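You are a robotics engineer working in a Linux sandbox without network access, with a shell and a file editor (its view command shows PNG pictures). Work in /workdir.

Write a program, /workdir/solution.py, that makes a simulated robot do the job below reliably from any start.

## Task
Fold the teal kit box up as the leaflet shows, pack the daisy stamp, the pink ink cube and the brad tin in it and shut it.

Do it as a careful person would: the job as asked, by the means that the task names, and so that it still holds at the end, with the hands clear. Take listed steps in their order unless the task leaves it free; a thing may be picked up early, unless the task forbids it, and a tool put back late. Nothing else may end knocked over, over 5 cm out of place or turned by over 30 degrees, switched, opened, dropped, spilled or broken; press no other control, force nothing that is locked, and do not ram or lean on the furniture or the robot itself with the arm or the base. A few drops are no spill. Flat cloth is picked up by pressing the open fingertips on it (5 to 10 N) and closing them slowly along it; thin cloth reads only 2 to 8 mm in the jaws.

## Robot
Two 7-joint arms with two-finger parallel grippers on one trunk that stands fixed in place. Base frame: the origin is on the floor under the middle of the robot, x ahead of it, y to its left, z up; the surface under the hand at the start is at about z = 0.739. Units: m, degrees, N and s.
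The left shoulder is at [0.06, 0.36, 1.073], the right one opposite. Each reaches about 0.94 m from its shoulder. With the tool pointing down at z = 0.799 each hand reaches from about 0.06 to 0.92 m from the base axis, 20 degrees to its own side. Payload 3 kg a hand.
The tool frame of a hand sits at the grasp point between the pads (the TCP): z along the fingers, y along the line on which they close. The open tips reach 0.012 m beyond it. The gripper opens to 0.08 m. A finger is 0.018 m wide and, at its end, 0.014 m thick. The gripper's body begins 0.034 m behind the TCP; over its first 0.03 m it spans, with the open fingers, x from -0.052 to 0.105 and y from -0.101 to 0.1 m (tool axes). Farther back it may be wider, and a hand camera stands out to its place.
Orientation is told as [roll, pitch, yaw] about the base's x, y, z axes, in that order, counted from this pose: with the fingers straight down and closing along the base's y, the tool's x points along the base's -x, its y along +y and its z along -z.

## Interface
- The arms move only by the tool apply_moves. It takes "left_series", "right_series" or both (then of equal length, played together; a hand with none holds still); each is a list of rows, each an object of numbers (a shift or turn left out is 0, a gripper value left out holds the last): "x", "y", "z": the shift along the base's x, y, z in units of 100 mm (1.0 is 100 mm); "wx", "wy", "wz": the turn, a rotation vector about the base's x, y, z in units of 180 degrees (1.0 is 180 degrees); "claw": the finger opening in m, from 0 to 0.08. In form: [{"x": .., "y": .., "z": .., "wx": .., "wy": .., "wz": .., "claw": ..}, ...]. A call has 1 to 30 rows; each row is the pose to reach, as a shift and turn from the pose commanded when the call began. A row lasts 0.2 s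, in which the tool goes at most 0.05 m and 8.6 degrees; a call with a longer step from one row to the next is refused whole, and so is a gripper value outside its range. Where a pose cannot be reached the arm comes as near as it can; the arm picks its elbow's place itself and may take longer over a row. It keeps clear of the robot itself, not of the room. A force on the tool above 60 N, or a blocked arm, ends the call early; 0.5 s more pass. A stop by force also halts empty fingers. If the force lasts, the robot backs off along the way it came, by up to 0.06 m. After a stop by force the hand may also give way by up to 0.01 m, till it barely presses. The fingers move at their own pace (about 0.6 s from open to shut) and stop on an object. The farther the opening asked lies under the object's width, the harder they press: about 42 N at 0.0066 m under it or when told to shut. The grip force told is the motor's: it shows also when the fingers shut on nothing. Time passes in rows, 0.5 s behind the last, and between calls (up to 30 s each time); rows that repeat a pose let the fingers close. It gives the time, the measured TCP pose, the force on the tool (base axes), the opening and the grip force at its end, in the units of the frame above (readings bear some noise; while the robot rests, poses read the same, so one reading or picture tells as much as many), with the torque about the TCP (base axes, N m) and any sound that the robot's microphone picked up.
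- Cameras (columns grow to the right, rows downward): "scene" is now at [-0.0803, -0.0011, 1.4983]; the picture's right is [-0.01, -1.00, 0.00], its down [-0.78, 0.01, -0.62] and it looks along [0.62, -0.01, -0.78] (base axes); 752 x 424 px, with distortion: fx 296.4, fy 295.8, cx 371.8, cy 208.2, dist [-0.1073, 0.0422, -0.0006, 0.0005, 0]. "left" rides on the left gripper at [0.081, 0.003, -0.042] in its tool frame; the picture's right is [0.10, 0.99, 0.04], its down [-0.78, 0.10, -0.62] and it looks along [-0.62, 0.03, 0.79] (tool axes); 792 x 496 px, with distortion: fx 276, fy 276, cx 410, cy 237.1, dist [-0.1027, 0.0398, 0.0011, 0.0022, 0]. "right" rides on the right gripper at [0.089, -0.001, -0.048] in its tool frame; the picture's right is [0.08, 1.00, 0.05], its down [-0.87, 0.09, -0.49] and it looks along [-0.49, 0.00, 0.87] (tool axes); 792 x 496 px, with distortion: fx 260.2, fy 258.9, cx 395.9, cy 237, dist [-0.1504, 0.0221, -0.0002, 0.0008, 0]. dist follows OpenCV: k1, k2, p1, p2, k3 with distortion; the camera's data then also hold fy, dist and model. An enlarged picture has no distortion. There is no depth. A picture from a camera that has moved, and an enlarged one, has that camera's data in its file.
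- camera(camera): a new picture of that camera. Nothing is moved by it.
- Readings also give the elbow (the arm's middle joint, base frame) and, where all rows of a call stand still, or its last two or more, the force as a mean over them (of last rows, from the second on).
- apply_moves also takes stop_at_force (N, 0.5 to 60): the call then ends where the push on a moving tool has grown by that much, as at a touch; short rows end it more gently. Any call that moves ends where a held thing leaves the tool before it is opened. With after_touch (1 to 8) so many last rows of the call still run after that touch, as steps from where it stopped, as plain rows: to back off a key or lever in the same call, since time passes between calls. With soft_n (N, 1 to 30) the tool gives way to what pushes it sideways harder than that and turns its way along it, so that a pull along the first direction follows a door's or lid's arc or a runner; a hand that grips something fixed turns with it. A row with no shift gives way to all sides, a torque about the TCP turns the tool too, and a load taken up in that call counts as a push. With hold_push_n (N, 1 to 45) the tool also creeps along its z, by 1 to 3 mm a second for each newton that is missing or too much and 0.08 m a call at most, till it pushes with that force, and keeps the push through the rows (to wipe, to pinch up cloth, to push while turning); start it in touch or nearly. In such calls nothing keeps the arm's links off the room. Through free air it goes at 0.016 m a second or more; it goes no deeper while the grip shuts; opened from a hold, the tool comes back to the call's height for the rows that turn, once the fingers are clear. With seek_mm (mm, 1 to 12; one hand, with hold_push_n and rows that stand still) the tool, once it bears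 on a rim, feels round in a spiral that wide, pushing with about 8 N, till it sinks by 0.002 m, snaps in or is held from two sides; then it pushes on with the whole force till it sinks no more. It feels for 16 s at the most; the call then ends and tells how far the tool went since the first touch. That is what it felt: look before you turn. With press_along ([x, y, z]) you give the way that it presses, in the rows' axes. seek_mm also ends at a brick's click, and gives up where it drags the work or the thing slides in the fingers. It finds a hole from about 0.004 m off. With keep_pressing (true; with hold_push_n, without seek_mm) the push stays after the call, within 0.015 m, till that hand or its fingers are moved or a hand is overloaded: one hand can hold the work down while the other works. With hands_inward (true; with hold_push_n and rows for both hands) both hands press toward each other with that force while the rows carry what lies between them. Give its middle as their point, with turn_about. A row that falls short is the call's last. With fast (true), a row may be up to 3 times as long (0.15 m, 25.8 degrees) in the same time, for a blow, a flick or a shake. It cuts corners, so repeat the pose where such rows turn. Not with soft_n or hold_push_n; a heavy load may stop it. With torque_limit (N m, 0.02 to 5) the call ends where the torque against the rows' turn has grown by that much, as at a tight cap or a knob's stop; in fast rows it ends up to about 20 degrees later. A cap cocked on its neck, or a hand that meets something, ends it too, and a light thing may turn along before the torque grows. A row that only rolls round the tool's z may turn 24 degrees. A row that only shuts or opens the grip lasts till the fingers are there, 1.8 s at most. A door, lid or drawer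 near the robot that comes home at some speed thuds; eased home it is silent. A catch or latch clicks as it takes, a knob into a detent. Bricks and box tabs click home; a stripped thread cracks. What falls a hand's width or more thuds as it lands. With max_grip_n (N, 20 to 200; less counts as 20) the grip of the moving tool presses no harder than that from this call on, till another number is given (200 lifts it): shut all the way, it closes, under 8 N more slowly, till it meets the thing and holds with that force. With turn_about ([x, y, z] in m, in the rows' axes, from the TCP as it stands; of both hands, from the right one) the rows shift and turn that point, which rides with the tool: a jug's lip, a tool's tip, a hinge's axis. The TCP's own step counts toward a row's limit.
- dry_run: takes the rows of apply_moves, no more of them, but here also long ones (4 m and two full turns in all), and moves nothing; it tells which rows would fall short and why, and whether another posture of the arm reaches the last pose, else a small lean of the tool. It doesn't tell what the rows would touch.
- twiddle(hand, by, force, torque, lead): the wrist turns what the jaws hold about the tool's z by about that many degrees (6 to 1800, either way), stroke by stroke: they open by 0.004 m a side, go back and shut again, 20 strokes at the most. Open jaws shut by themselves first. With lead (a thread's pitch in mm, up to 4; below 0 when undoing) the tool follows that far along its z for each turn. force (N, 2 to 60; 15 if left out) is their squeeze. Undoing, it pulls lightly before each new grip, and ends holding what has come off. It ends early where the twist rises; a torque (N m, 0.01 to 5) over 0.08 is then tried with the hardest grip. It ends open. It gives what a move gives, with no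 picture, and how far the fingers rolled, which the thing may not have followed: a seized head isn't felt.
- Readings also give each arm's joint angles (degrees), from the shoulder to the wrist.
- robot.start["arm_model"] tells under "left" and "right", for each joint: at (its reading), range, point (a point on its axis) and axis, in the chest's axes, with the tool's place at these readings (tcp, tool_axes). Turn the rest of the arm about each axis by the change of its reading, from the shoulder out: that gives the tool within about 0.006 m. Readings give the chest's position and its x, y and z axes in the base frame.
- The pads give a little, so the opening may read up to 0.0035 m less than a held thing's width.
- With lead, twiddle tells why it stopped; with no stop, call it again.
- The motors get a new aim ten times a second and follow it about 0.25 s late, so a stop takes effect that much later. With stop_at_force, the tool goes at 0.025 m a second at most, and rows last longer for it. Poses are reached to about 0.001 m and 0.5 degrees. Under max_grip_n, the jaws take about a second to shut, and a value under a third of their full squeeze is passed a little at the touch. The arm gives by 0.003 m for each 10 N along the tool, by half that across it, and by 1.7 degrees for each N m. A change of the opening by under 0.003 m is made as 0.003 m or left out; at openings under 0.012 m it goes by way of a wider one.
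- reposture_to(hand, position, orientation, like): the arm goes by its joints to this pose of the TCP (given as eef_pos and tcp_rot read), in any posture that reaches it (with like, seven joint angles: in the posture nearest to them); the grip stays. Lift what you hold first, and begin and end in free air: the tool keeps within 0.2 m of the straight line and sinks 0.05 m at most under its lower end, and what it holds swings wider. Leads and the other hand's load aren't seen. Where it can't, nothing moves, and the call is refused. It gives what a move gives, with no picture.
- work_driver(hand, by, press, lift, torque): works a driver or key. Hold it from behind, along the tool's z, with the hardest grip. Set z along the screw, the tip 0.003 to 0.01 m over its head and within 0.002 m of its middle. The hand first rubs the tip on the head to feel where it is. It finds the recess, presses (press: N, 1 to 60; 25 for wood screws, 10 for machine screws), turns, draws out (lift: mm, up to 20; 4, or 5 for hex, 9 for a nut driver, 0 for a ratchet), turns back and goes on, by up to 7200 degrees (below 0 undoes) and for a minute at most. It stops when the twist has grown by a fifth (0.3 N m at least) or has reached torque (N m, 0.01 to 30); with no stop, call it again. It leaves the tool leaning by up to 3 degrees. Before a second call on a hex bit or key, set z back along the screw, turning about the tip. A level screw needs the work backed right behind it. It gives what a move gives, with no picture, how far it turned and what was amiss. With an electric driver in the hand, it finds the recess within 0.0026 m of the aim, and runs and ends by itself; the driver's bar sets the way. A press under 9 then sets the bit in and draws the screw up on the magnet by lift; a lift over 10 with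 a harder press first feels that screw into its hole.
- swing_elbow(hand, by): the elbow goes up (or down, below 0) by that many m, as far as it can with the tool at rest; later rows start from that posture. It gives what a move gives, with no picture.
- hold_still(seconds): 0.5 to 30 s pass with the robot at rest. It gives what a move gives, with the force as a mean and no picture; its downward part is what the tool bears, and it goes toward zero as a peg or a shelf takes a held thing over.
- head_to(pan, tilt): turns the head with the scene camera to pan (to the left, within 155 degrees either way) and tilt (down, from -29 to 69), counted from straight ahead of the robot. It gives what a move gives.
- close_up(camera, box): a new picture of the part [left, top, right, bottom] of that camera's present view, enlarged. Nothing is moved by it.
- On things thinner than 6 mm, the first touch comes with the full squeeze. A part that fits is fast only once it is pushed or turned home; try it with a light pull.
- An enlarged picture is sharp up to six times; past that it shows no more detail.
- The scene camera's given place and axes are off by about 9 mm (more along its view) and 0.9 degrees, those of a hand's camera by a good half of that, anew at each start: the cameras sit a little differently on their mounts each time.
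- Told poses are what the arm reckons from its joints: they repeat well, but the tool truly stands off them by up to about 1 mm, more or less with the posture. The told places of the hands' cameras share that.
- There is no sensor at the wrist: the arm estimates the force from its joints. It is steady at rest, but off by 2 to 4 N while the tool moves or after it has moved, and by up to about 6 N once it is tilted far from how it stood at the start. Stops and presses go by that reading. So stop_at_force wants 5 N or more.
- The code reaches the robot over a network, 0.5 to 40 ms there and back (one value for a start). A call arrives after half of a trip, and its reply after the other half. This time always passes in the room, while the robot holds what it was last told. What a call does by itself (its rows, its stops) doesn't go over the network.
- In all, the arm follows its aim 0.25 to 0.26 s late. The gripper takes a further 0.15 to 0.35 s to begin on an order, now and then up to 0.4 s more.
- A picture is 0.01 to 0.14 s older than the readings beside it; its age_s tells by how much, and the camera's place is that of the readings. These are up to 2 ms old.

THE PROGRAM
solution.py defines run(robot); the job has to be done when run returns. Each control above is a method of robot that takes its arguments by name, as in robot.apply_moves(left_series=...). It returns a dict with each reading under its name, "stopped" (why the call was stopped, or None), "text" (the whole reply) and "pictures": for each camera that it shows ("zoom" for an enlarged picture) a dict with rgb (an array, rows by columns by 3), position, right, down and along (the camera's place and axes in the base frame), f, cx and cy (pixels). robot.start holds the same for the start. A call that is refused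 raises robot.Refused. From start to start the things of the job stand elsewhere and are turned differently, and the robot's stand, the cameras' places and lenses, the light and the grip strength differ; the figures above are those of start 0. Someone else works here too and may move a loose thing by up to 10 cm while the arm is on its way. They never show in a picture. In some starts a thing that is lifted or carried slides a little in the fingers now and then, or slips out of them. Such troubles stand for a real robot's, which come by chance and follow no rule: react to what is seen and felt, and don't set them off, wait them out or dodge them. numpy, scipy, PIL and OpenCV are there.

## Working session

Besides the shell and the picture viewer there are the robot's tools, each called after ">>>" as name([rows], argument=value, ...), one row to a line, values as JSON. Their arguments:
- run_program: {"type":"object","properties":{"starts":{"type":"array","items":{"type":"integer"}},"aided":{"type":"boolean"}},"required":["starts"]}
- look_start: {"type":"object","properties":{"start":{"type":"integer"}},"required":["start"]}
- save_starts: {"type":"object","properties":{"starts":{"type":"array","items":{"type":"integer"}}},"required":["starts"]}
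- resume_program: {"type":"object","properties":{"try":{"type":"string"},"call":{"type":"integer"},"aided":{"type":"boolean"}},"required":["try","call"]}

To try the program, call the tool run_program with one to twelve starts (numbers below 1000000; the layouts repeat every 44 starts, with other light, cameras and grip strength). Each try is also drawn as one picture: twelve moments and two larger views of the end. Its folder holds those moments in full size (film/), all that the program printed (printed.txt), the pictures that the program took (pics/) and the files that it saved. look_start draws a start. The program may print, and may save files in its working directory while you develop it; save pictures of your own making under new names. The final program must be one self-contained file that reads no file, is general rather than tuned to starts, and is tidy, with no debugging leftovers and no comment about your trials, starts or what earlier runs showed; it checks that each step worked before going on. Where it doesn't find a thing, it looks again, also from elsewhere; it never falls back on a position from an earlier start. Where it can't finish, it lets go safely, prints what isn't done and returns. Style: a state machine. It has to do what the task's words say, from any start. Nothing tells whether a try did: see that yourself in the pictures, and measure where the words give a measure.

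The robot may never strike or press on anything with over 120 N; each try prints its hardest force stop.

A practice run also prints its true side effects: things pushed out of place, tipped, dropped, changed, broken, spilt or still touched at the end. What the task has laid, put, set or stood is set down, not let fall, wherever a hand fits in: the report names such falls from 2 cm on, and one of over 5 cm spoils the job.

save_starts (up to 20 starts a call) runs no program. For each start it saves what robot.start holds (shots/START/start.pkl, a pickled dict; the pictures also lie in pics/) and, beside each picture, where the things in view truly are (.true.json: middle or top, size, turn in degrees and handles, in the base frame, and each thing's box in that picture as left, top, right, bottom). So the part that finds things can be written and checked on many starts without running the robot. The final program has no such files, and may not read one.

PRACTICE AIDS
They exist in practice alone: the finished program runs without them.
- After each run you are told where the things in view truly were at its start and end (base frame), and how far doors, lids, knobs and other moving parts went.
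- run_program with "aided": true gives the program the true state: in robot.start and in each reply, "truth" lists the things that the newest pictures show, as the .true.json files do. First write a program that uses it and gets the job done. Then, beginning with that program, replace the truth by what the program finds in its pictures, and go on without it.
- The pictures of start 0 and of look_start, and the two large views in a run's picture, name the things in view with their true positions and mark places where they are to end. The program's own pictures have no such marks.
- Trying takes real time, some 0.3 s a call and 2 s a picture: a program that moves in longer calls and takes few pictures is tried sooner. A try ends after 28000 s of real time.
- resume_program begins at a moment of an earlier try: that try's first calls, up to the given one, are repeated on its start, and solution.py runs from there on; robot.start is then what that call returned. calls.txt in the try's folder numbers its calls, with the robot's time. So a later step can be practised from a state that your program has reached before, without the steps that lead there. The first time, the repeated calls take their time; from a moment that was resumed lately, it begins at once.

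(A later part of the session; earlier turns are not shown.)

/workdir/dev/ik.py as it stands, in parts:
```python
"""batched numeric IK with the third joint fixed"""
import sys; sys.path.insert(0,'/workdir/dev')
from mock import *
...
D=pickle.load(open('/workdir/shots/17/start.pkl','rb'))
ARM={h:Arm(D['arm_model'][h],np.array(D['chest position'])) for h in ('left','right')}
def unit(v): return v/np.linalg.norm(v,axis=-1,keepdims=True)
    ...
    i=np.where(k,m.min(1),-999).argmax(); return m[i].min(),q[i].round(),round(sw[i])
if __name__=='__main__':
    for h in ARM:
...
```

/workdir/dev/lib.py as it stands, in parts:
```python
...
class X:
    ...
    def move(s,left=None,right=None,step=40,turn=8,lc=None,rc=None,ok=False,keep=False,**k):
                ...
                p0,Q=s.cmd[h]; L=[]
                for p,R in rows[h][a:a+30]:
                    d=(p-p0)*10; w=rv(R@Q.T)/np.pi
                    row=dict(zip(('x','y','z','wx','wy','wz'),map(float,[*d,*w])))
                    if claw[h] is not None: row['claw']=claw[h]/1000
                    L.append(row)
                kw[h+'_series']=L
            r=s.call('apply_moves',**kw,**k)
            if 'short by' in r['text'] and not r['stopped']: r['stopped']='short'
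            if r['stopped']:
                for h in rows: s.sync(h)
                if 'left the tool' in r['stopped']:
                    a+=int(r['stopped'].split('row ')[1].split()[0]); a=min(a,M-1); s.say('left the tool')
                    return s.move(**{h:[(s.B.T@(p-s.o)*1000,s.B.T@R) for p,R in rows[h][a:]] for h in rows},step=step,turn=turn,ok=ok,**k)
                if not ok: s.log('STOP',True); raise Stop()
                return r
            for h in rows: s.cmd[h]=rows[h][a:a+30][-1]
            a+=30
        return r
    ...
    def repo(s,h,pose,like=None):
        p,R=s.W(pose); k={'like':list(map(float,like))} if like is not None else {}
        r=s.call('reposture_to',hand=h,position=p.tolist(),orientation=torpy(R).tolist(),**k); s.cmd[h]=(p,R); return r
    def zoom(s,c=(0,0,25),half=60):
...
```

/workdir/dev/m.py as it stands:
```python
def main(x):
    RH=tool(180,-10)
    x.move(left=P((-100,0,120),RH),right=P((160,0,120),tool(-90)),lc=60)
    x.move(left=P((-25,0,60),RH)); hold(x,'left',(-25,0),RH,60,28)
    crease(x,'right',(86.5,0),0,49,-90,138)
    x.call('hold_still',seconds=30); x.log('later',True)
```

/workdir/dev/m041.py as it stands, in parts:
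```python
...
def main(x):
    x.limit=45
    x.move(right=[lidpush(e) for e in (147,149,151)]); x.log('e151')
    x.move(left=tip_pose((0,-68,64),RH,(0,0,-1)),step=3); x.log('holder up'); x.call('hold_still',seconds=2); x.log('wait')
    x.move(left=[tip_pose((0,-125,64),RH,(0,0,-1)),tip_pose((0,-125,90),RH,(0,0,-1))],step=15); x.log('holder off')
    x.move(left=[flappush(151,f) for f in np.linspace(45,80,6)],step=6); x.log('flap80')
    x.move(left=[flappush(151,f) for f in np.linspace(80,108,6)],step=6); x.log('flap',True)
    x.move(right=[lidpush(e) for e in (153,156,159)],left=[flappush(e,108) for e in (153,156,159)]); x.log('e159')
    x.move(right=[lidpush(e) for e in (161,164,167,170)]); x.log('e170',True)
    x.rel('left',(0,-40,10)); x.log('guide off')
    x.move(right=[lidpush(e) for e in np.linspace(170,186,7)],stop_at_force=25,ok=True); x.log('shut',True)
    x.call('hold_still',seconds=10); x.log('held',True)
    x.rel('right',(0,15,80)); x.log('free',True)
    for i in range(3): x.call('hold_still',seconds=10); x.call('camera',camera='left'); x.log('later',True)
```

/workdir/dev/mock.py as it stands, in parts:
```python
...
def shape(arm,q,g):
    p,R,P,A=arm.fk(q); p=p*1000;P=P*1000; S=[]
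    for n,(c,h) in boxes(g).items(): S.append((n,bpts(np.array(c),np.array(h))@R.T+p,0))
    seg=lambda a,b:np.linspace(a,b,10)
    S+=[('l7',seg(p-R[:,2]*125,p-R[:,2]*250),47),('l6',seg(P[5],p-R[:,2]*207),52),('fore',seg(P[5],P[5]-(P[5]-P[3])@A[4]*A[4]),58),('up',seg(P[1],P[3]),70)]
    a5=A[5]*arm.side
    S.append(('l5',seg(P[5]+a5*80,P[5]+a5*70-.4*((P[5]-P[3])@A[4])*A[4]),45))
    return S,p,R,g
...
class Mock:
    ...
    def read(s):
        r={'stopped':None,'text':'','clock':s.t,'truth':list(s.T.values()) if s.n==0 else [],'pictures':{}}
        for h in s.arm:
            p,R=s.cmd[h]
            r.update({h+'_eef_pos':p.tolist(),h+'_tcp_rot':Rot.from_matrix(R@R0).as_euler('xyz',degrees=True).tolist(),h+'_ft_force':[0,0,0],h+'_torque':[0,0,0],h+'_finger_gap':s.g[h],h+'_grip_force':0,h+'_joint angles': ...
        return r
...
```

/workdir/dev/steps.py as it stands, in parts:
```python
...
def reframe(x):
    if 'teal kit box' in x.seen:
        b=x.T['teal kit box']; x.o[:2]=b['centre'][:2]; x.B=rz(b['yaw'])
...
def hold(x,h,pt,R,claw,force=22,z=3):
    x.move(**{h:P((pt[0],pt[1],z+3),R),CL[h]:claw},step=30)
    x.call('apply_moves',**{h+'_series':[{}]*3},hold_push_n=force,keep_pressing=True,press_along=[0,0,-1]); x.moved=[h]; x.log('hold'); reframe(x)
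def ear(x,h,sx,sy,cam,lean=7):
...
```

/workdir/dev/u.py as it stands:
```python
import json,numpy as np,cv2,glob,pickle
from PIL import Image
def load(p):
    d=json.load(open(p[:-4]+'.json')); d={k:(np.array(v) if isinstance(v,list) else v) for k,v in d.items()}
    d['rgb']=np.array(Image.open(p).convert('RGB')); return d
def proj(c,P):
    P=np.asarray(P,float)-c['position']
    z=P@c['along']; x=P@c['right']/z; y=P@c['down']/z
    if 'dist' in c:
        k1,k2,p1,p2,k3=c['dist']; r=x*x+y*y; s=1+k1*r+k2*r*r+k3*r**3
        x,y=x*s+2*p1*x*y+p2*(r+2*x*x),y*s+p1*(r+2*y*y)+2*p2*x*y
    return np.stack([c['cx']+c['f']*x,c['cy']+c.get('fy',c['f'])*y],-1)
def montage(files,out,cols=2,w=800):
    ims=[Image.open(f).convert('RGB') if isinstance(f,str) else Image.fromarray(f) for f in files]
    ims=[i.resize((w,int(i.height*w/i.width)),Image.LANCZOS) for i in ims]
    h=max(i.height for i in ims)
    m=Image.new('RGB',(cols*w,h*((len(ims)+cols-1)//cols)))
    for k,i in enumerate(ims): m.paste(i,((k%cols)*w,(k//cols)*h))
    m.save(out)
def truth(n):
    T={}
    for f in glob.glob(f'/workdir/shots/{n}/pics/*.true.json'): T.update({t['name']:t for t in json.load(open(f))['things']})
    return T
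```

```bash
mkdir -p /workdir/src && cd /workdir
cat > src/a_base.py <<'F'
"""Folds the teal kit box, packs the stamp, the ink cube and the tin in it and shuts it.

Lengths are in mm, angles in degrees. A pose is a pair (position, rotation matrix). The box frame lies on
the table under the middle of the box's floor, with y toward the lid and z up.
"""
import itertools
from collections import Counter, namedtuple

import cv2
import numpy as np
from scipy.optimize import least_squares
from scipy.spatial.transform import Rotation

SIDE = {"left": -1, "right": 1}
HAND = {-1: "left", 1: "right"}
UP = np.array([0.0, 0.0, 1.0])


class Setback(Exception):
    """A step did not go as planned; it may be tried again."""


# ---------------------------------------------------------------------------------------------- geometry

def sind(angle):
    return np.sin(np.radians(angle))


def cosd(angle):
    return np.cos(np.radians(angle))


def wrap(angle):
    return (angle + 180) % 360 - 180


def bearing(vector):
    return np.degrees(np.arctan2(vector[1], vector[0]))


def length(vectors):
    return np.linalg.norm(vectors, axis=-1)


def unit(vectors):
    return vectors / np.maximum(length(vectors), 1e-9)[..., None]


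def dot(a, b):
    return (a * b).sum(-1)


def turn(vector):
    return Rotation.from_rotvec(np.radians(vector)).as_matrix()


def turn_vector(matrix):
    return np.degrees(Rotation.from_matrix(matrix).as_rotvec())


def rx(angle):
    return turn([angle, 0, 0])


def ry(angle):
    return turn([0, angle, 0])


def rz(angle):
    return turn([0, 0, angle])


def around(corners, spacing):
    """Points along a closed polygon."""
    corners = np.asarray(corners, float)
    return np.concatenate([np.linspace(a, b, int(length(b - a) / spacing) + 1, endpoint=False)
                           for a, b in zip(corners, np.roll(corners, -1, 0))])


def mirrored(half):
    return half + [(-x, y) for x, y in half[::-1]]


F
cat > src/b_card.py <<'F'
# ---------------------------------------------------------------------------------------------- the card

Panel = namedtuple("Panel", "parent hinge axis outline cut")
HALF_CARD = 1.5
BACK_HINGE = np.array([0, 71.6, HALF_CARD])
WALL, LID = 48.9, 133.0
FRONT_Y, RIM = -68.3, 52.0


def cutting_pattern():
    """The panels as the blank lies flat; cut lists the edges that show the brown core of the card."""
    panels = {
        "floor": Panel(None, None, None, mirrored([(86.5, -71.6), (86.5, 71.6)]), ()),
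        "front": Panel("floor", (0, -71.6), (-1, 0), mirrored([(86.4, -120.7), (86.4, -71.6)]), ()),
        "top": Panel("front", (0, -120.7), (-1, 0), mirrored([(84.4, -127.4), (84.4, -120.7)]), ()),
        "inner": Panel("top", (0, -127.4), (-1, 0), mirrored([(81.8, -175), (84.2, -127.4)]), ()),
        "back": Panel("floor", (0, 71.6), (1, 0), mirrored([(86.4, 71.6), (86.4, 120.5)]), ()),
        "lid": Panel("back", (0, 120.5), (1, 0), mirrored([(82, 120.5), (82, 253.5)]), ()),
        "flap": Panel("lid", (0, 253.5), (1, 0), mirrored([(76.8, 253.5), (64.5, 293.3)]), (1,)),
    }
    wing = [(81.8, 127), (95.5, 132.2), (106, 142.7), (122.2, 171), (122.2, 229.8), (81.8, 247)]
    ear = [(89.8, 68.2), (133.2, 68.2), (133.2, 105), (122.4, 124.6), (89.8, 124.6)]
    side = [(86.5, -68.2), (135.5, -68.2), (135.5, 68.2), (86.5, 68.2)]
    tab = [(30, -175), (33.3, -178), (63.5, -178), (67, -175)]
    for hand, s in SIDE.items():
        panels[f"{hand} side"] = Panel("floor", (s * 86.5, 0), (0, -s), np.multiply(side, (s, 1)), (1,))
        panels[f"{hand} wing"] = Panel("lid", (s * 81.8, 0), (0, -s), np.multiply(wing, (s, 1)), (3,))
        panels[f"{hand} tab"] = Panel("inner", (0, -175), (-1, 0), np.multiply(tab, (s, 1)), ())
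        for end, e in (("front", -1), ("back", 1)):
            panels[f"{hand} {end} ear"] = Panel(f"{hand} side", (0, e * 68.2), (e, 0), np.multiply(ear, (s, e)), (1,))
    return {name: panel._replace(outline=np.c_[panel.outline, np.zeros(len(panel.outline))])
            for name, panel in panels.items()}


PANELS = cutting_pattern()


def flat_blank(x, y, z, yaw):
    """A state of the box: its place, whether the tray is tipped back onto the lid, and each crease's angle."""
    return {"x": x, "y": y, "z": z, "yaw": yaw, "tipped": False, **dict.fromkeys(PANELS, 0.0)}


def box_frame(box):
    return np.array([box["x"], box["y"], box["z"]]), rz(box["yaw"])


def compose(outer, inner):
    return outer[0] + outer[1] @ inner[0], outer[1] @ inner[1]


def pivot(point, matrix):
    """The motion that turns by the matrix about the point."""
    return point - matrix @ point, matrix


def panel_frames(box):
    floor = compose(box_frame(box), pivot(BACK_HINGE, rx(-box["back"] * box["tipped"])))
    frames = {"floor": compose(floor, (HALF_CARD * UP, np.eye(3)))}
    hinged = [(name, panel) for name, panel in PANELS.items() if panel.parent]
    bends = turn([np.append(panel.axis, 0) * box[name] for name, panel in hinged])
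    for (name, panel), bend in zip(hinged, bends):
        frames[name] = compose(frames[panel.parent], pivot(np.append(panel.hinge, 0), bend))
    return frames


def panel_corners(box):
    return [PANELS[name].outline @ axes.T + origin for name, (origin, axes) in panel_frames(box).items()]


def edge_normals(outline):
    normals = unit(np.cross(np.roll(outline, -1, 0) - outline, UP))
    return normals * np.sign(dot(normals, outline - outline.mean(0)))[:, None]


def first_hit(frames, eye, rays):
    """How far each unit ray from the eye goes before it meets a face of the card."""
    nearest = np.full(len(rays), np.inf)
    for name, (origin, axes) in frames.items():
        outline = PANELS[name].outline
        normals = edge_normals(outline)
        start, ways = (eye - origin) @ axes, rays @ axes
        for face in (-HALF_CARD, HALF_CARD):
            far = (face - start[2]) / (ways[:, 2] + 1e-12)
            inside = ((start + ways * far[:, None]) @ normals.T <= dot(normals, outline)).all(1)
            nearest = np.where(inside & (far > 0), np.minimum(nearest, far), nearest)
    return nearest


F
cat > src/c_arms.py <<'F'
# ---------------------------------------------------------------------------------------------- the arms

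FINGER, TIP = 14.0, 12.0
TOOL_AT_ZERO = np.diag([-1.0, 1.0, -1.0])
GIVE_PER_NEWTON = 0.33


def tool(camera, lean=0.0):
    """Fingers down, the hand's camera toward the given bearing; a positive lean tips the hand toward it."""
    return rz(camera) @ ry(lean) @ np.diag([1.0, -1.0, -1.0])


def put(point, axes, on_tool=(0, 0, TIP)):
    """The pose that puts a point of the tool, by default the middle of the tips, at the given point."""
    return np.asarray(point, float) - axes @ np.asarray(on_tool, float), axes


def put_corner(point, axes, toward):
    """The same for the centre of that rounded corner of the tips, 4 mm in radius, which leads the given way."""
    return put(point, axes, (4.75 * np.sign(axes[:, 0] @ toward), 0, TIP - 4))


def put_back(point, axes, toward, gap=0.0):
    """The same for the outer edge of that fingertip which leads the given way."""
    return put(point, axes, (0, (gap / 2 + FINGER) * np.sign(axes[:, 1] @ toward), TIP))


def shifted(pose, shift):
    return pose[0] + shift, pose[1]


def between(a, b, share):
    return a[0] + (b[0] - a[0]) * share, turn(turn_vector(b[1] @ a[1].T) * share) @ a[1]


def signed_angle(a, b, axis):
    return np.degrees(np.arctan2(dot(np.cross(a, b), axis), dot(a, b)))


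class Arms:
    """Moves the hands along poses in the base frame and keeps the latest readings."""

    def __init__(self, robot):
        self.robot = robot
        self.reading = robot.start
        self.clicks = 0
        self.aim = {hand: self.pose(hand) for hand in SIDE}
        self.unsure = set()
        model, chest = robot.start["arm_model"], np.array(robot.start["chest position"])
        self.shoulder = {hand: 1000 * (chest + model[hand]["point"][0]) for hand in SIDE}
        self.limits = {hand: np.array(model[hand]["range"]) for hand in SIDE}

    def call(self, control, **arguments):
        try:
            reply = getattr(self.robot, control)(**arguments)
        except self.robot.Refused as refusal:
            raise Setback(f"{control} was refused: {refusal}") from refusal
        if "left_eef_pos" in reply:
            self.reading = reply
        self.clicks += sum(line.count("click") for line in reply["text"].splitlines() if "heard" in line)
        return reply

    def pose(self, hand):
        axes = Rotation.from_euler("xyz", self.reading[f"{hand}_tcp_rot"], degrees=True).as_matrix()
        return 1000 * np.array(self.reading[f"{hand}_eef_pos"]), axes @ TOOL_AT_ZERO

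    def force(self, hand):
        return np.array(self.reading[f"{hand}_ft_force"])

    def gap(self, hand):
        return 1000 * self.reading[f"{hand}_finger_gap"]

    def wait(self, seconds):
        self.call("hold_still", seconds=seconds)

    def play(self, series, **options):
        """One call of rows. Returns why it ended early, if it did; the aims then restart from the readings."""
        reply = self.call("apply_moves", **{f"{hand}_series": rows for hand, rows in series.items()}, **options)
        why = reply["stopped"] or ("a pose was out of reach" if "short by" in reply["text"] else None)
        if why:
            for hand in (SIDE if reply["stopped"] else series):
                self.aim[hand] = self.pose(hand)
                self.unsure.add(hand)
        return why

    def rows(self, paths, step, swing):
        """Cuts the paths into equally many rows of at most step mm and swing degrees."""
        count = max(map(len, paths.values()))
        paths = {hand: [self.aim[hand], *path, *path[-1:] * (count - len(path))] for hand, path in paths.items()}
        rows = {hand: [] for hand in paths}
        for i in range(count):
            legs = [path[i:i + 2] for path in paths.values()]
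            parts = max(max(length(b[0] - a[0]) / step, length(turn_vector(b[1] @ a[1].T)) / swing) for a, b in legs)
            for hand, (a, b) in zip(paths, legs):
                rows[hand] += [between(a, b, share) for share in np.linspace(0, 1, int(parts) + 2)[1:]]
        return rows

    def row(self, hand, pose, gap):
        place, axes = self.aim[hand]
        values = np.r_[(pose[0] - place) / 100, turn_vector(pose[1] @ axes.T) / 180]
        row = dict(zip(("x", "y", "z", "wx", "wy", "wz"), values.tolist()))
        return row if gap is None else {**row, "claw": gap / 1000}

    def move(self, paths, gaps=None, step=40, swing=8, guard=None):
        """Follows the paths. With a guard in newtons it tells whether a touch ended them; other stops raise."""
        paths = {hand: path if isinstance(path, list) else [path] for hand, path in paths.items()}
        for hand in self.unsure & set(paths):
            if length(self.force(hand)) < 6:
                self.aim[hand] = self.pose(hand)
                self.unsure.discard(hand)
        rows = self.rows(paths, step, swing)
        options = {"stop_at_force": guard} if guard else {}
        while any(rows.values()):
            why = self.play({hand: [self.row(hand, pose, (gaps or {}).get(hand)) for pose in poses[:30]]
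                             for hand, poses in rows.items()}, **options)
            done = 30
            if why is None:
                self.aim.update({hand: poses[:30][-1] for hand, poses in rows.items()})
            elif "left the tool" in why:
                hand = max(rows, key=lambda h: length(rows[h][:30][-1][0] - rows[h][0][0]))
                done = int(np.argmin([length(pose[0] - self.aim[hand][0]) for pose in rows[hand][:30]]))
            elif guard and "reach" not in why:
                return True
            else:
                raise Setback(why)
            rows = {hand: poses[done:] for hand, poses in rows.items()}
            if why:
                rows = self.rows(rows, step, swing)
        return False

    def shift(self, hand, shift, **options):
        return self.move({hand: shifted(self.pose(hand), shift)}, **options)

    def grip(self, hand, gap, **options):
        for _ in range(2):
            if not self.play({hand: [{"claw": gap / 1000}] * 2}, **options):
                break

    def press(self, hand, force, gap=None, rows=3, keep=True):
        """Lets the hand sink until it bears down with the force."""
        row = {} if gap is None else {"claw": gap / 1000}
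        why = self.play({hand: [row] * rows}, hold_push_n=force, keep_pressing=keep, press_along=[0, 0, -1])
        if why and "left the tool" not in why:
            raise Setback(why)
        place = np.append(self.aim[hand][0][:2], self.pose(hand)[0][2] - GIVE_PER_NEWTON * force)
        self.aim[hand] = place, self.aim[hand][1]
        self.unsure.add(hand)

    def postures(self, hand, pose):
        """Joint angles that reach the pose, with the elbow's outward swing and the room to the nearest limit."""
        s, (low, high), (place, axes) = SIDE[hand], self.limits[hand].T, pose
        roll, down = np.arange(low[6], high[6], 1.0), axes[:, 2]
        offset = np.outer(sind(s * roll), axes[:, 1]) - np.outer(cosd(roll), axes[:, 0])
        wrist = place - 207 * down - 88 * offset - self.shoulder[hand]
        upper, fore, far = np.hypot(316, 82.5), np.hypot(384, 82.5), length(wrist)
        wrist = unit(wrist)
        with np.errstate(invalid="ignore"):
            at_shoulder = np.arccos((upper**2 + far**2 - fore**2) / (2 * upper * far)) + np.arctan2(82.5, 316)
            at_wrist = np.arccos((fore**2 + far**2 - upper**2) / (2 * fore * far)) + np.arctan2(82.5, 384)
            spread = np.arccos(np.cos(at_wrist) / np.hypot(wrist @ down, dot(wrist, offset)))
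        found = []
        for branch, forward in itertools.product((1, -1), (1, -1)):
            bend = np.arctan2(wrist @ down, dot(wrist, offset)) + branch * spread
            forearm = np.cos(bend)[:, None] * offset + np.sin(bend)[:, None] * down
            elbow = unit(np.cross(wrist, forearm))
            arm = np.cos(at_shoulder)[:, None] * wrist + np.sin(at_shoulder)[:, None] * np.cross(wrist, elbow)
            pan = bearing(forward * arm.T)
            found.append(np.c_[s * pan, forward * np.degrees(np.arccos(np.clip(arm[:, 2], -1, 1))),
                               s * signed_angle(np.c_[-sind(pan), cosd(pan), 0 * pan], elbow, arm),
                               np.degrees(at_shoulder + at_wrist),
                               s * signed_angle(elbow, np.cross(offset, down), forearm),
                               wrap(17 - np.degrees(bend)) + 73, roll,
                               s * signed_angle(unit(np.cross(UP, wrist)), elbow, wrist)])
        found = np.concatenate(found)
        found = found[np.isfinite(found).all(1)]
        found = found[np.abs(found[:, 2]) < 85]
        joints = found[:, :7]
        return joints, found[:, 7], np.minimum(np.minimum(joints - low, high - joints).min(1), joints[:, 3] - 30)

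    def take_posture(self, hand, pose, work=()):
        """Goes to the pose with the elbow where the joints have most room for the poses of the work to come."""
        options = [self.postures(hand, p) for p in (pose, *work)]

        def merit(swing):
            rooms = [room[np.abs(swings - swing) < 6].max(initial=-60) for _, swings, room in options]
            return min(*rooms, 25) + min(rooms[0], 0) - abs(swing - 18) / 5

        swing = max(range(-20, 55, 5), key=merit)
        joints, swings, room = options[0]
        if not len(joints):
            raise Setback(f"the {hand} hand cannot reach its work")
        like = joints[np.argmax(np.minimum(room, 25) / 3 - np.abs(swings - swing))]
        angles = Rotation.from_matrix(pose[1] @ TOOL_AT_ZERO).as_euler("xyz", degrees=True)
        reply = self.call("reposture_to", hand=hand, position=(pose[0] / 1000).tolist(),
                          orientation=angles.tolist(), like=like.tolist())
        self.unsure.discard(hand)
        self.aim[hand] = self.pose(hand) if reply["stopped"] else pose
        if reply["stopped"]:
            raise Setback(reply["stopped"])

    def travel(self, goals, gaps=None):
        """Goes straight to the goals, turning the way round on which a camera never faces the other arm."""
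        paths = {}
        for hand, (place, axes) in goals.items():
            start, outward = self.pose(hand), -90 * SIDE[hand]
            first, last = (outward + wrap(bearing(a[:, 0] + np.cross(UP, a[:, 1])) - outward) for a in (start[1], axes))
            ends = (start[0], rz(-first) @ start[1]), (place, rz(-last) @ axes)
            middle = between(*ends, 0.5)
            paths[hand] = [(middle[0], rz((first + last) / 2) @ middle[1]), (place, axes)]
        self.move(paths, gaps, step=48)


F
cat > src/d_vision.py <<'F'
# ---------------------------------------------------------------------------------------------- seeing the card

Matches = namedtuple("Matches", "view panels points pixels normals sought")
PLACE = ("x", "y", "yaw")
SHRINK = 2


def sample(image, pixels):
    pixels = np.clip(pixels, -1e4, 1e4).astype(np.float32)
    return cv2.remap(image, pixels[..., 0], pixels[..., 1], cv2.INTER_LINEAR, borderMode=cv2.BORDER_REPLICATE)


def tealness(rgb):
    return (rgb[..., 1] - rgb[..., 0]) / (rgb[..., 1] + rgb[..., 0] + 4)


def is_teal(rgb):
    return (tealness(rgb) > 0.165) & (rgb[..., 2] > rgb[..., 0]) & (rgb[..., 1] > 12)


def blobs(mask):
    """The connected parts of a mask, largest first."""
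    count, labels, stats, _ = cv2.connectedComponentsWithStats(mask.astype(np.uint8))
    return [labels == i for i in sorted(range(1, count), key=lambda i: -stats[i, cv2.CC_STAT_AREA])[:30]]


class View:
    """A picture freed of distortion. mount is the error of its camera's told pose: a shift and a turn."""

    def __init__(self, camera, picture, mount):
        self.camera = camera
        self.focus = np.array([picture["f"], picture.get("fy", picture["f"])])
        self.centre = np.array([picture["cx"], picture["cy"]])
        self.told = 1000 * np.array(picture["position"]), np.array([picture[k] for k in ("right", "down", "along")]).T
        self.rgb = np.asarray(picture["rgb"], np.float32)
        self.size = np.array(self.rgb.shape[1::-1])
        if picture.get("dist") is not None:
            lens = np.array([[self.focus[0], 0, self.centre[0]], [0, self.focus[1], self.centre[1]], [0, 0, 1]])
            self.rgb = cv2.undistort(self.rgb, lens, np.asarray(picture["dist"], float))
        self.rgb = cv2.GaussianBlur(self.rgb, (0, 0), 0.6)
        self.card = self.card_mask()
        self.remount(mount)

    def remount(self, mount):
        self.eye, self.axes = compose(self.told, (mount[:3], turn(mount[3:])))

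    def card_mask(self):
        teal = is_teal(self.rgb[::SHRINK, ::SHRINK]).astype(np.uint8)
        parts = blobs(cv2.morphologyEx(cv2.medianBlur(teal, 3), cv2.MORPH_CLOSE, np.ones((4, 4), np.uint8)))
        mask = np.zeros_like(teal)
        for part in parts:
            if part.sum() > 0.15 * parts[0].sum():
                rims, _ = cv2.findContours(part.astype(np.uint8), cv2.RETR_EXTERNAL, cv2.CHAIN_APPROX_SIMPLE)
                cv2.drawContours(mask, rims, -1, 1, -1, offset=(-1, -1))
        return mask

    def project(self, points):
        local = (np.asarray(points, float) - self.eye) @ self.axes
        return self.centre + self.focus * local[..., :2] / np.maximum(local[..., 2:], 5)

    def rays(self, pixels):
        return unit(np.c_[(pixels - self.centre) / self.focus, np.ones(len(pixels))] @ self.axes.T)

    def on_plane(self, pixels, height):
        rays = self.rays(pixels)
        return self.eye + rays * ((height - self.eye[2]) / np.minimum(rays[:, 2], -1e-3))[:, None]

    def shows(self, pixels, border=0):
        return ((pixels >= border) & (pixels < self.size - border)).all(-1)

    def overlap(self, corners):
        drawn = np.zeros_like(self.card)
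        for panel in corners:
            cv2.fillConvexPoly(drawn, np.round(self.project(panel) * (8 / SHRINK)).astype(np.int32), 1, shift=3)
        return cv2.countNonZero(drawn & self.card) / max(cv2.countNonZero(drawn | self.card), 1)


def overlap(views, box):
    """How well the box's silhouette covers the teal in the views, from 0 to 1."""
    corners = panel_corners(box)
    return np.mean([view.overlap(corners) for view in views])


def best_of(views, box, changes):
    """The box with that change which fits best; one that is hardly better than none is not made."""
    return {**box, **max([{}, *changes], key=lambda change: overlap(views, {**box, **change}) - 3e-4 * bool(change))}


def fit_silhouette(views, box, free=PLACE, steps=(16, 8, 4, 2)):
    for step in steps:
        for _ in range(10):
            before = box
            for key in free:
                size = step * (0.4 if key == "yaw" else 1)
                box = best_of(views, box, [{key: box[key] + size}, {key: box[key] - size}])
            if box == before:
                break
    return box


def search_box(view, box):
    """Finds the box anywhere in a view, however it is turned."""
    if not view.card.any():
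        return box
    middle = np.concatenate(panel_corners({**box, "x": 0, "y": 0, "yaw": 0})).mean(0)
    seen = view.on_plane(np.argwhere(view.card)[:, ::-1] * SHRINK, middle[2]).mean(0)
    guesses = [{**box, **dict(zip("xy", seen - rz(yaw) @ middle)), "yaw": yaw} for yaw in range(-180, 180, 30)]
    guesses = sorted((fit_silhouette([view], guess, steps=(16, 8)) for guess in guesses),
                     key=lambda guess: -overlap([view], guess))
    return max((fit_silhouette([view], guess, steps=(4, 2)) for guess in guesses[:5]),
               key=lambda guess: overlap([view], guess))


def expected_edges(view, frames):
    """Points of the card where the view should go from teal to something else, with the outward way there."""
    names, local, world, along, rear, cut = [], [], [], [], [], []
    for name, (origin, axes) in frames.items():
        panel = PANELS[name]
        face = HALF_CARD * np.sign((view.eye - origin) @ axes[:, 2]) * UP
        for i, (a, b) in enumerate(zip(panel.outline, np.roll(panel.outline, -1, 0))):
            points = np.linspace(a, b, int(length(b - a) / 4) + 1)[1:-1] + face
            names += [name] * len(points)
            cut += [i in panel.cut] * len(points)
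            local.append(points)
            world.append(points @ axes.T + origin)
            along.append(np.tile(axes @ unit(b - a), (len(points), 1)))
            rear.append(np.tile(np.r_[axes @ face * -2, axes @ edge_normals(panel.outline)[i]], (len(points), 1)))
    local, world, along, rear = map(np.concatenate, (local, world, along, rear))
    pixels = view.project(world)
    normals = unit((view.project(world + along) - pixels) @ [[0, 1], [-1, 0]])
    normals *= np.sign(dot(normals, view.project(world + rear[:, 3:]) - pixels))[:, None]
    core = dot(normals, view.project(world + rear[:, :3]) - pixels)
    at, inside, outside = (first_hit(frames, view.eye, view.rays(pixels + normals * np.reshape(way, (-1, 1))))
                           for way in (0, -3, np.maximum(core, 0) + 3))
    keep = (at > length(world - view.eye) - 2) & np.isfinite(inside) & view.shows(pixels, 12)
    keep &= np.isinf(outside) | (np.array(cut) & (core > 1.5))
    keep &= (world - view.eye) @ view.axes[:, 2] > 30
    return np.array(names)[keep], local[keep], pixels[keep], normals[keep]


def match_edges(view, box, span):
    """Looks up to span pixels to both sides of each expected edge for the place where the teal ends."""
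    names, points, pixels, normals = expected_edges(view, panel_frames(box))
    if not len(points):
        return Matches(view, names, points, pixels, normals, names)
    ways = np.arange(-span - 3, span + 3.1, 0.5)
    across = pixels[:, None] + normals[:, None] * ways[:, None]
    beside = normals[:, None] @ [[0, 1], [-1, 0]]
    colours = np.mean([sample(view.rgb, across + k * beside) for k in (-1, 0, 1)], 0)
    teal, excess = tealness(colours), colours[..., 1] - colours[..., 0]
    before, after = teal[:, 1:-11], np.minimum(teal[:, 8:-4], teal[:, 10:-2])
    drop = (teal[:, 4:-8] - teal[:, 8:-4]) * ((before > 0.17) & (after < 0.45 * before))
    pick = np.argmax(drop * np.exp(-0.5 * (ways[6:-6] / span) ** 2), 1)
    rows, window = np.arange(len(pick))[:, None], pick[:, None] + np.arange(3, 11)
    slope = np.maximum(excess[rows, window] - excess[rows, window + 1], 0) ** 2 + 1e-9
    way = dot(slope, ways[window] + 0.25) / slope.sum(1)
    found = drop.max(1) > 0.06
    return Matches(view, names[found], points[found], (pixels + normals * way[:, None])[found], normals[found], names)


def edge_misses(matches, frames):
    world = np.empty_like(matches.points)
    for name, (origin, axes) in frames.items():
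        mine = matches.panels == name
        world[mine] = matches.points[mine] @ axes.T + origin
    return dot(matches.view.project(world) - matches.pixels, matches.normals)


def fit_edges(views, box, free=PLACE, mounts=None, spans=(9, 5, 3)):
    """Refines the free values of the box on its edges; given mounts, it refines these too, in place."""
    cameras = list(mounts or ())
    prior = np.r_[[box[key] for key in free], np.zeros(6 * len(cameras))]
    leeway = np.array([1.5 if key == "yaw" else 4 for key in free] + [4, 4, 4, 0.4, 0.4, 0.4] * len(cameras))
    values = np.concatenate([prior[:len(free)], *(mounts[camera] for camera in cameras)])

    def adopt(trial):
        for camera, mount in zip(cameras, trial[len(free):].reshape(-1, 6)):
            mounts[camera] = mount.copy()
        for view in views:
            if view.camera in cameras:
                view.remount(mounts[view.camera])
        return {**box, **dict(zip(free, trial.tolist()))}

    def misses(trial, matches, scale):
        frames = panel_frames(adopt(trial))
        miss = np.concatenate([edge_misses(m, frames) for m in matches])
        return np.r_[np.sign(miss) * scale * np.sqrt(np.log1p((miss / scale) ** 2)), (trial - prior) / leeway]

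    for span in spans:
        matches = [match_edges(view, adopt(values), span) for view in views]
        values = least_squares(misses, values, x_scale=leeway, max_nfev=8, args=(matches, span / 4)).x
    return adopt(values)


def edge_support(views, box):
    """The share of the expected edges that the views show close to where they should be."""
    frames = panel_frames(box)
    matches = [match_edges(view, box, 4) for view in views]
    near = sum((np.abs(edge_misses(m, frames)) < 2.5).sum() for m in matches)
    return near / max(sum(len(m.sought) for m in matches), 30)


F
cat > dev/t1.py <<'F'
import sys,time; sys.path.insert(0,'/workdir/dev')
from u import *
for f in 'a_base b_card c_arms d_vision'.split(): exec(open(f'/workdir/src/{f}.py').read())
def draw(v,box,k=1):
    im=np.clip(v.rgb,0,255).astype(np.uint8); im=cv2.resize(im,None,fx=k,fy=k,interpolation=cv2.INTER_CUBIC); m=match_edges(v,box,4); e=edge_misses(m,panel_frames(box))
    for p in expected_edges(v,panel_frames(box))[2]: cv2.circle(im,tuple(((p+.5)*k-.5).round().astype(int).tolist()),1,(0,0,255),-1)
    for p,r in zip(m.pixels,e): cv2.circle(im,tuple(((p+.5)*k-.5).round().astype(int).tolist()),1,(255,255,0) if abs(r)<1 else (255,0,0),-1)
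    return im
if __name__=='__main__':
  for n in map(int,sys.argv[1:]):
    T=truth(n); b=T['teal kit box']; t=time.time()
    mounts={c:np.zeros(6) for c in ('scene','left','right')}
    V=[View(c,load(f'shots/{n}/pics/000_{c}.png'),mounts[c]) for c in mounts]
    box=search_box(V[0],flat_blank(0,0,740,0)); o=overlap(V[:1],box); t1=time.time()-t
    err=lambda:np.round([box['x']-1000*b['centre'][0],box['y']-1000*b['centre'][1],box['z']+1.5-1000*b['centre'][2],wrap(box['yaw']-b['yaw'])],1)
    e0=err(); box=fit_silhouette(V,box,PLACE+('z',)); box=fit_edges(V,box,PLACE+('z',),mounts,(20,12,6,3))
    print(n,round(o,2),e0,err(),round(overlap(V,box),2),round(edge_support(V,box),2),round(t1,1),round(time.time()-t,1))
  montage([draw(v,box) for v in V],'/tmp/v.png',2,792)
F
python3 dev/t1.py 0 1 2 3 4 5 9 15 17 21 36 6
```

```text
0 0.88 [ 2.2 -4.7  0.5  1. ] [ 1.  -7.7 -4.8  0.1] 0.95 0.99 0.7 1.5
1 0.98 [19.6  7.4 -1.5  1.2] [0.2 2.2 4.8 0.4] 0.97 0.95 0.6 1.5
2 0.92 [-0.3 13.6  0.5 -1. ] [ 1.5  0.5 -4.4 -0.5] 0.94 0.98 0.6 1.4
3 0.95 [-4.4  0.6  5.5 -1. ] [-3.6 -1.5 -4.3 -0.1] 0.97 1.0 0.6 1.3
4 0.89 [-23.3  18.9   2.5   0.2] [-8.6  0.7 -2.8  0.1] 0.95 0.92 0.6 1.4
5 0.97 [  5.3 -11.1  -1.5   0.2] [ 0.  -3.7  1.4  0.3] 0.96 0.98 0.7 1.5
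9 0.92 [-6.3 16.2  7.5 -0.4] [-4.7  2.7 -2.  -0.1] 0.95 1.0 0.6 1.4
15 0.96 [11.8 -3.6 -2.5  0.8] [ 4.4 -2.6 -3.9  0.7] 0.95 0.98 0.6 1.4
17 0.95 [  5.7 -25.7  -9.5   0.4] [-5.9 -6.1  4.6  0.3] 0.96 0.96 0.6 1.4
21 0.9 [-15.3   3.8  -7.5  -0. ] [-4.5  1.2 -1.4 -0.3] 0.96 0.99 0.6 1.4
36 0.96 [5.5 5.8 0.5 1.4] [ 3.7  1.6 -2.2  0.2] 0.96 0.99 0.6 1.4
6 0.95 [-13.8 -11.8   1.5  -0.2] [-8.1 -6.9 -0.7 -0. ] 0.96 1.0 0.6 1.3
```

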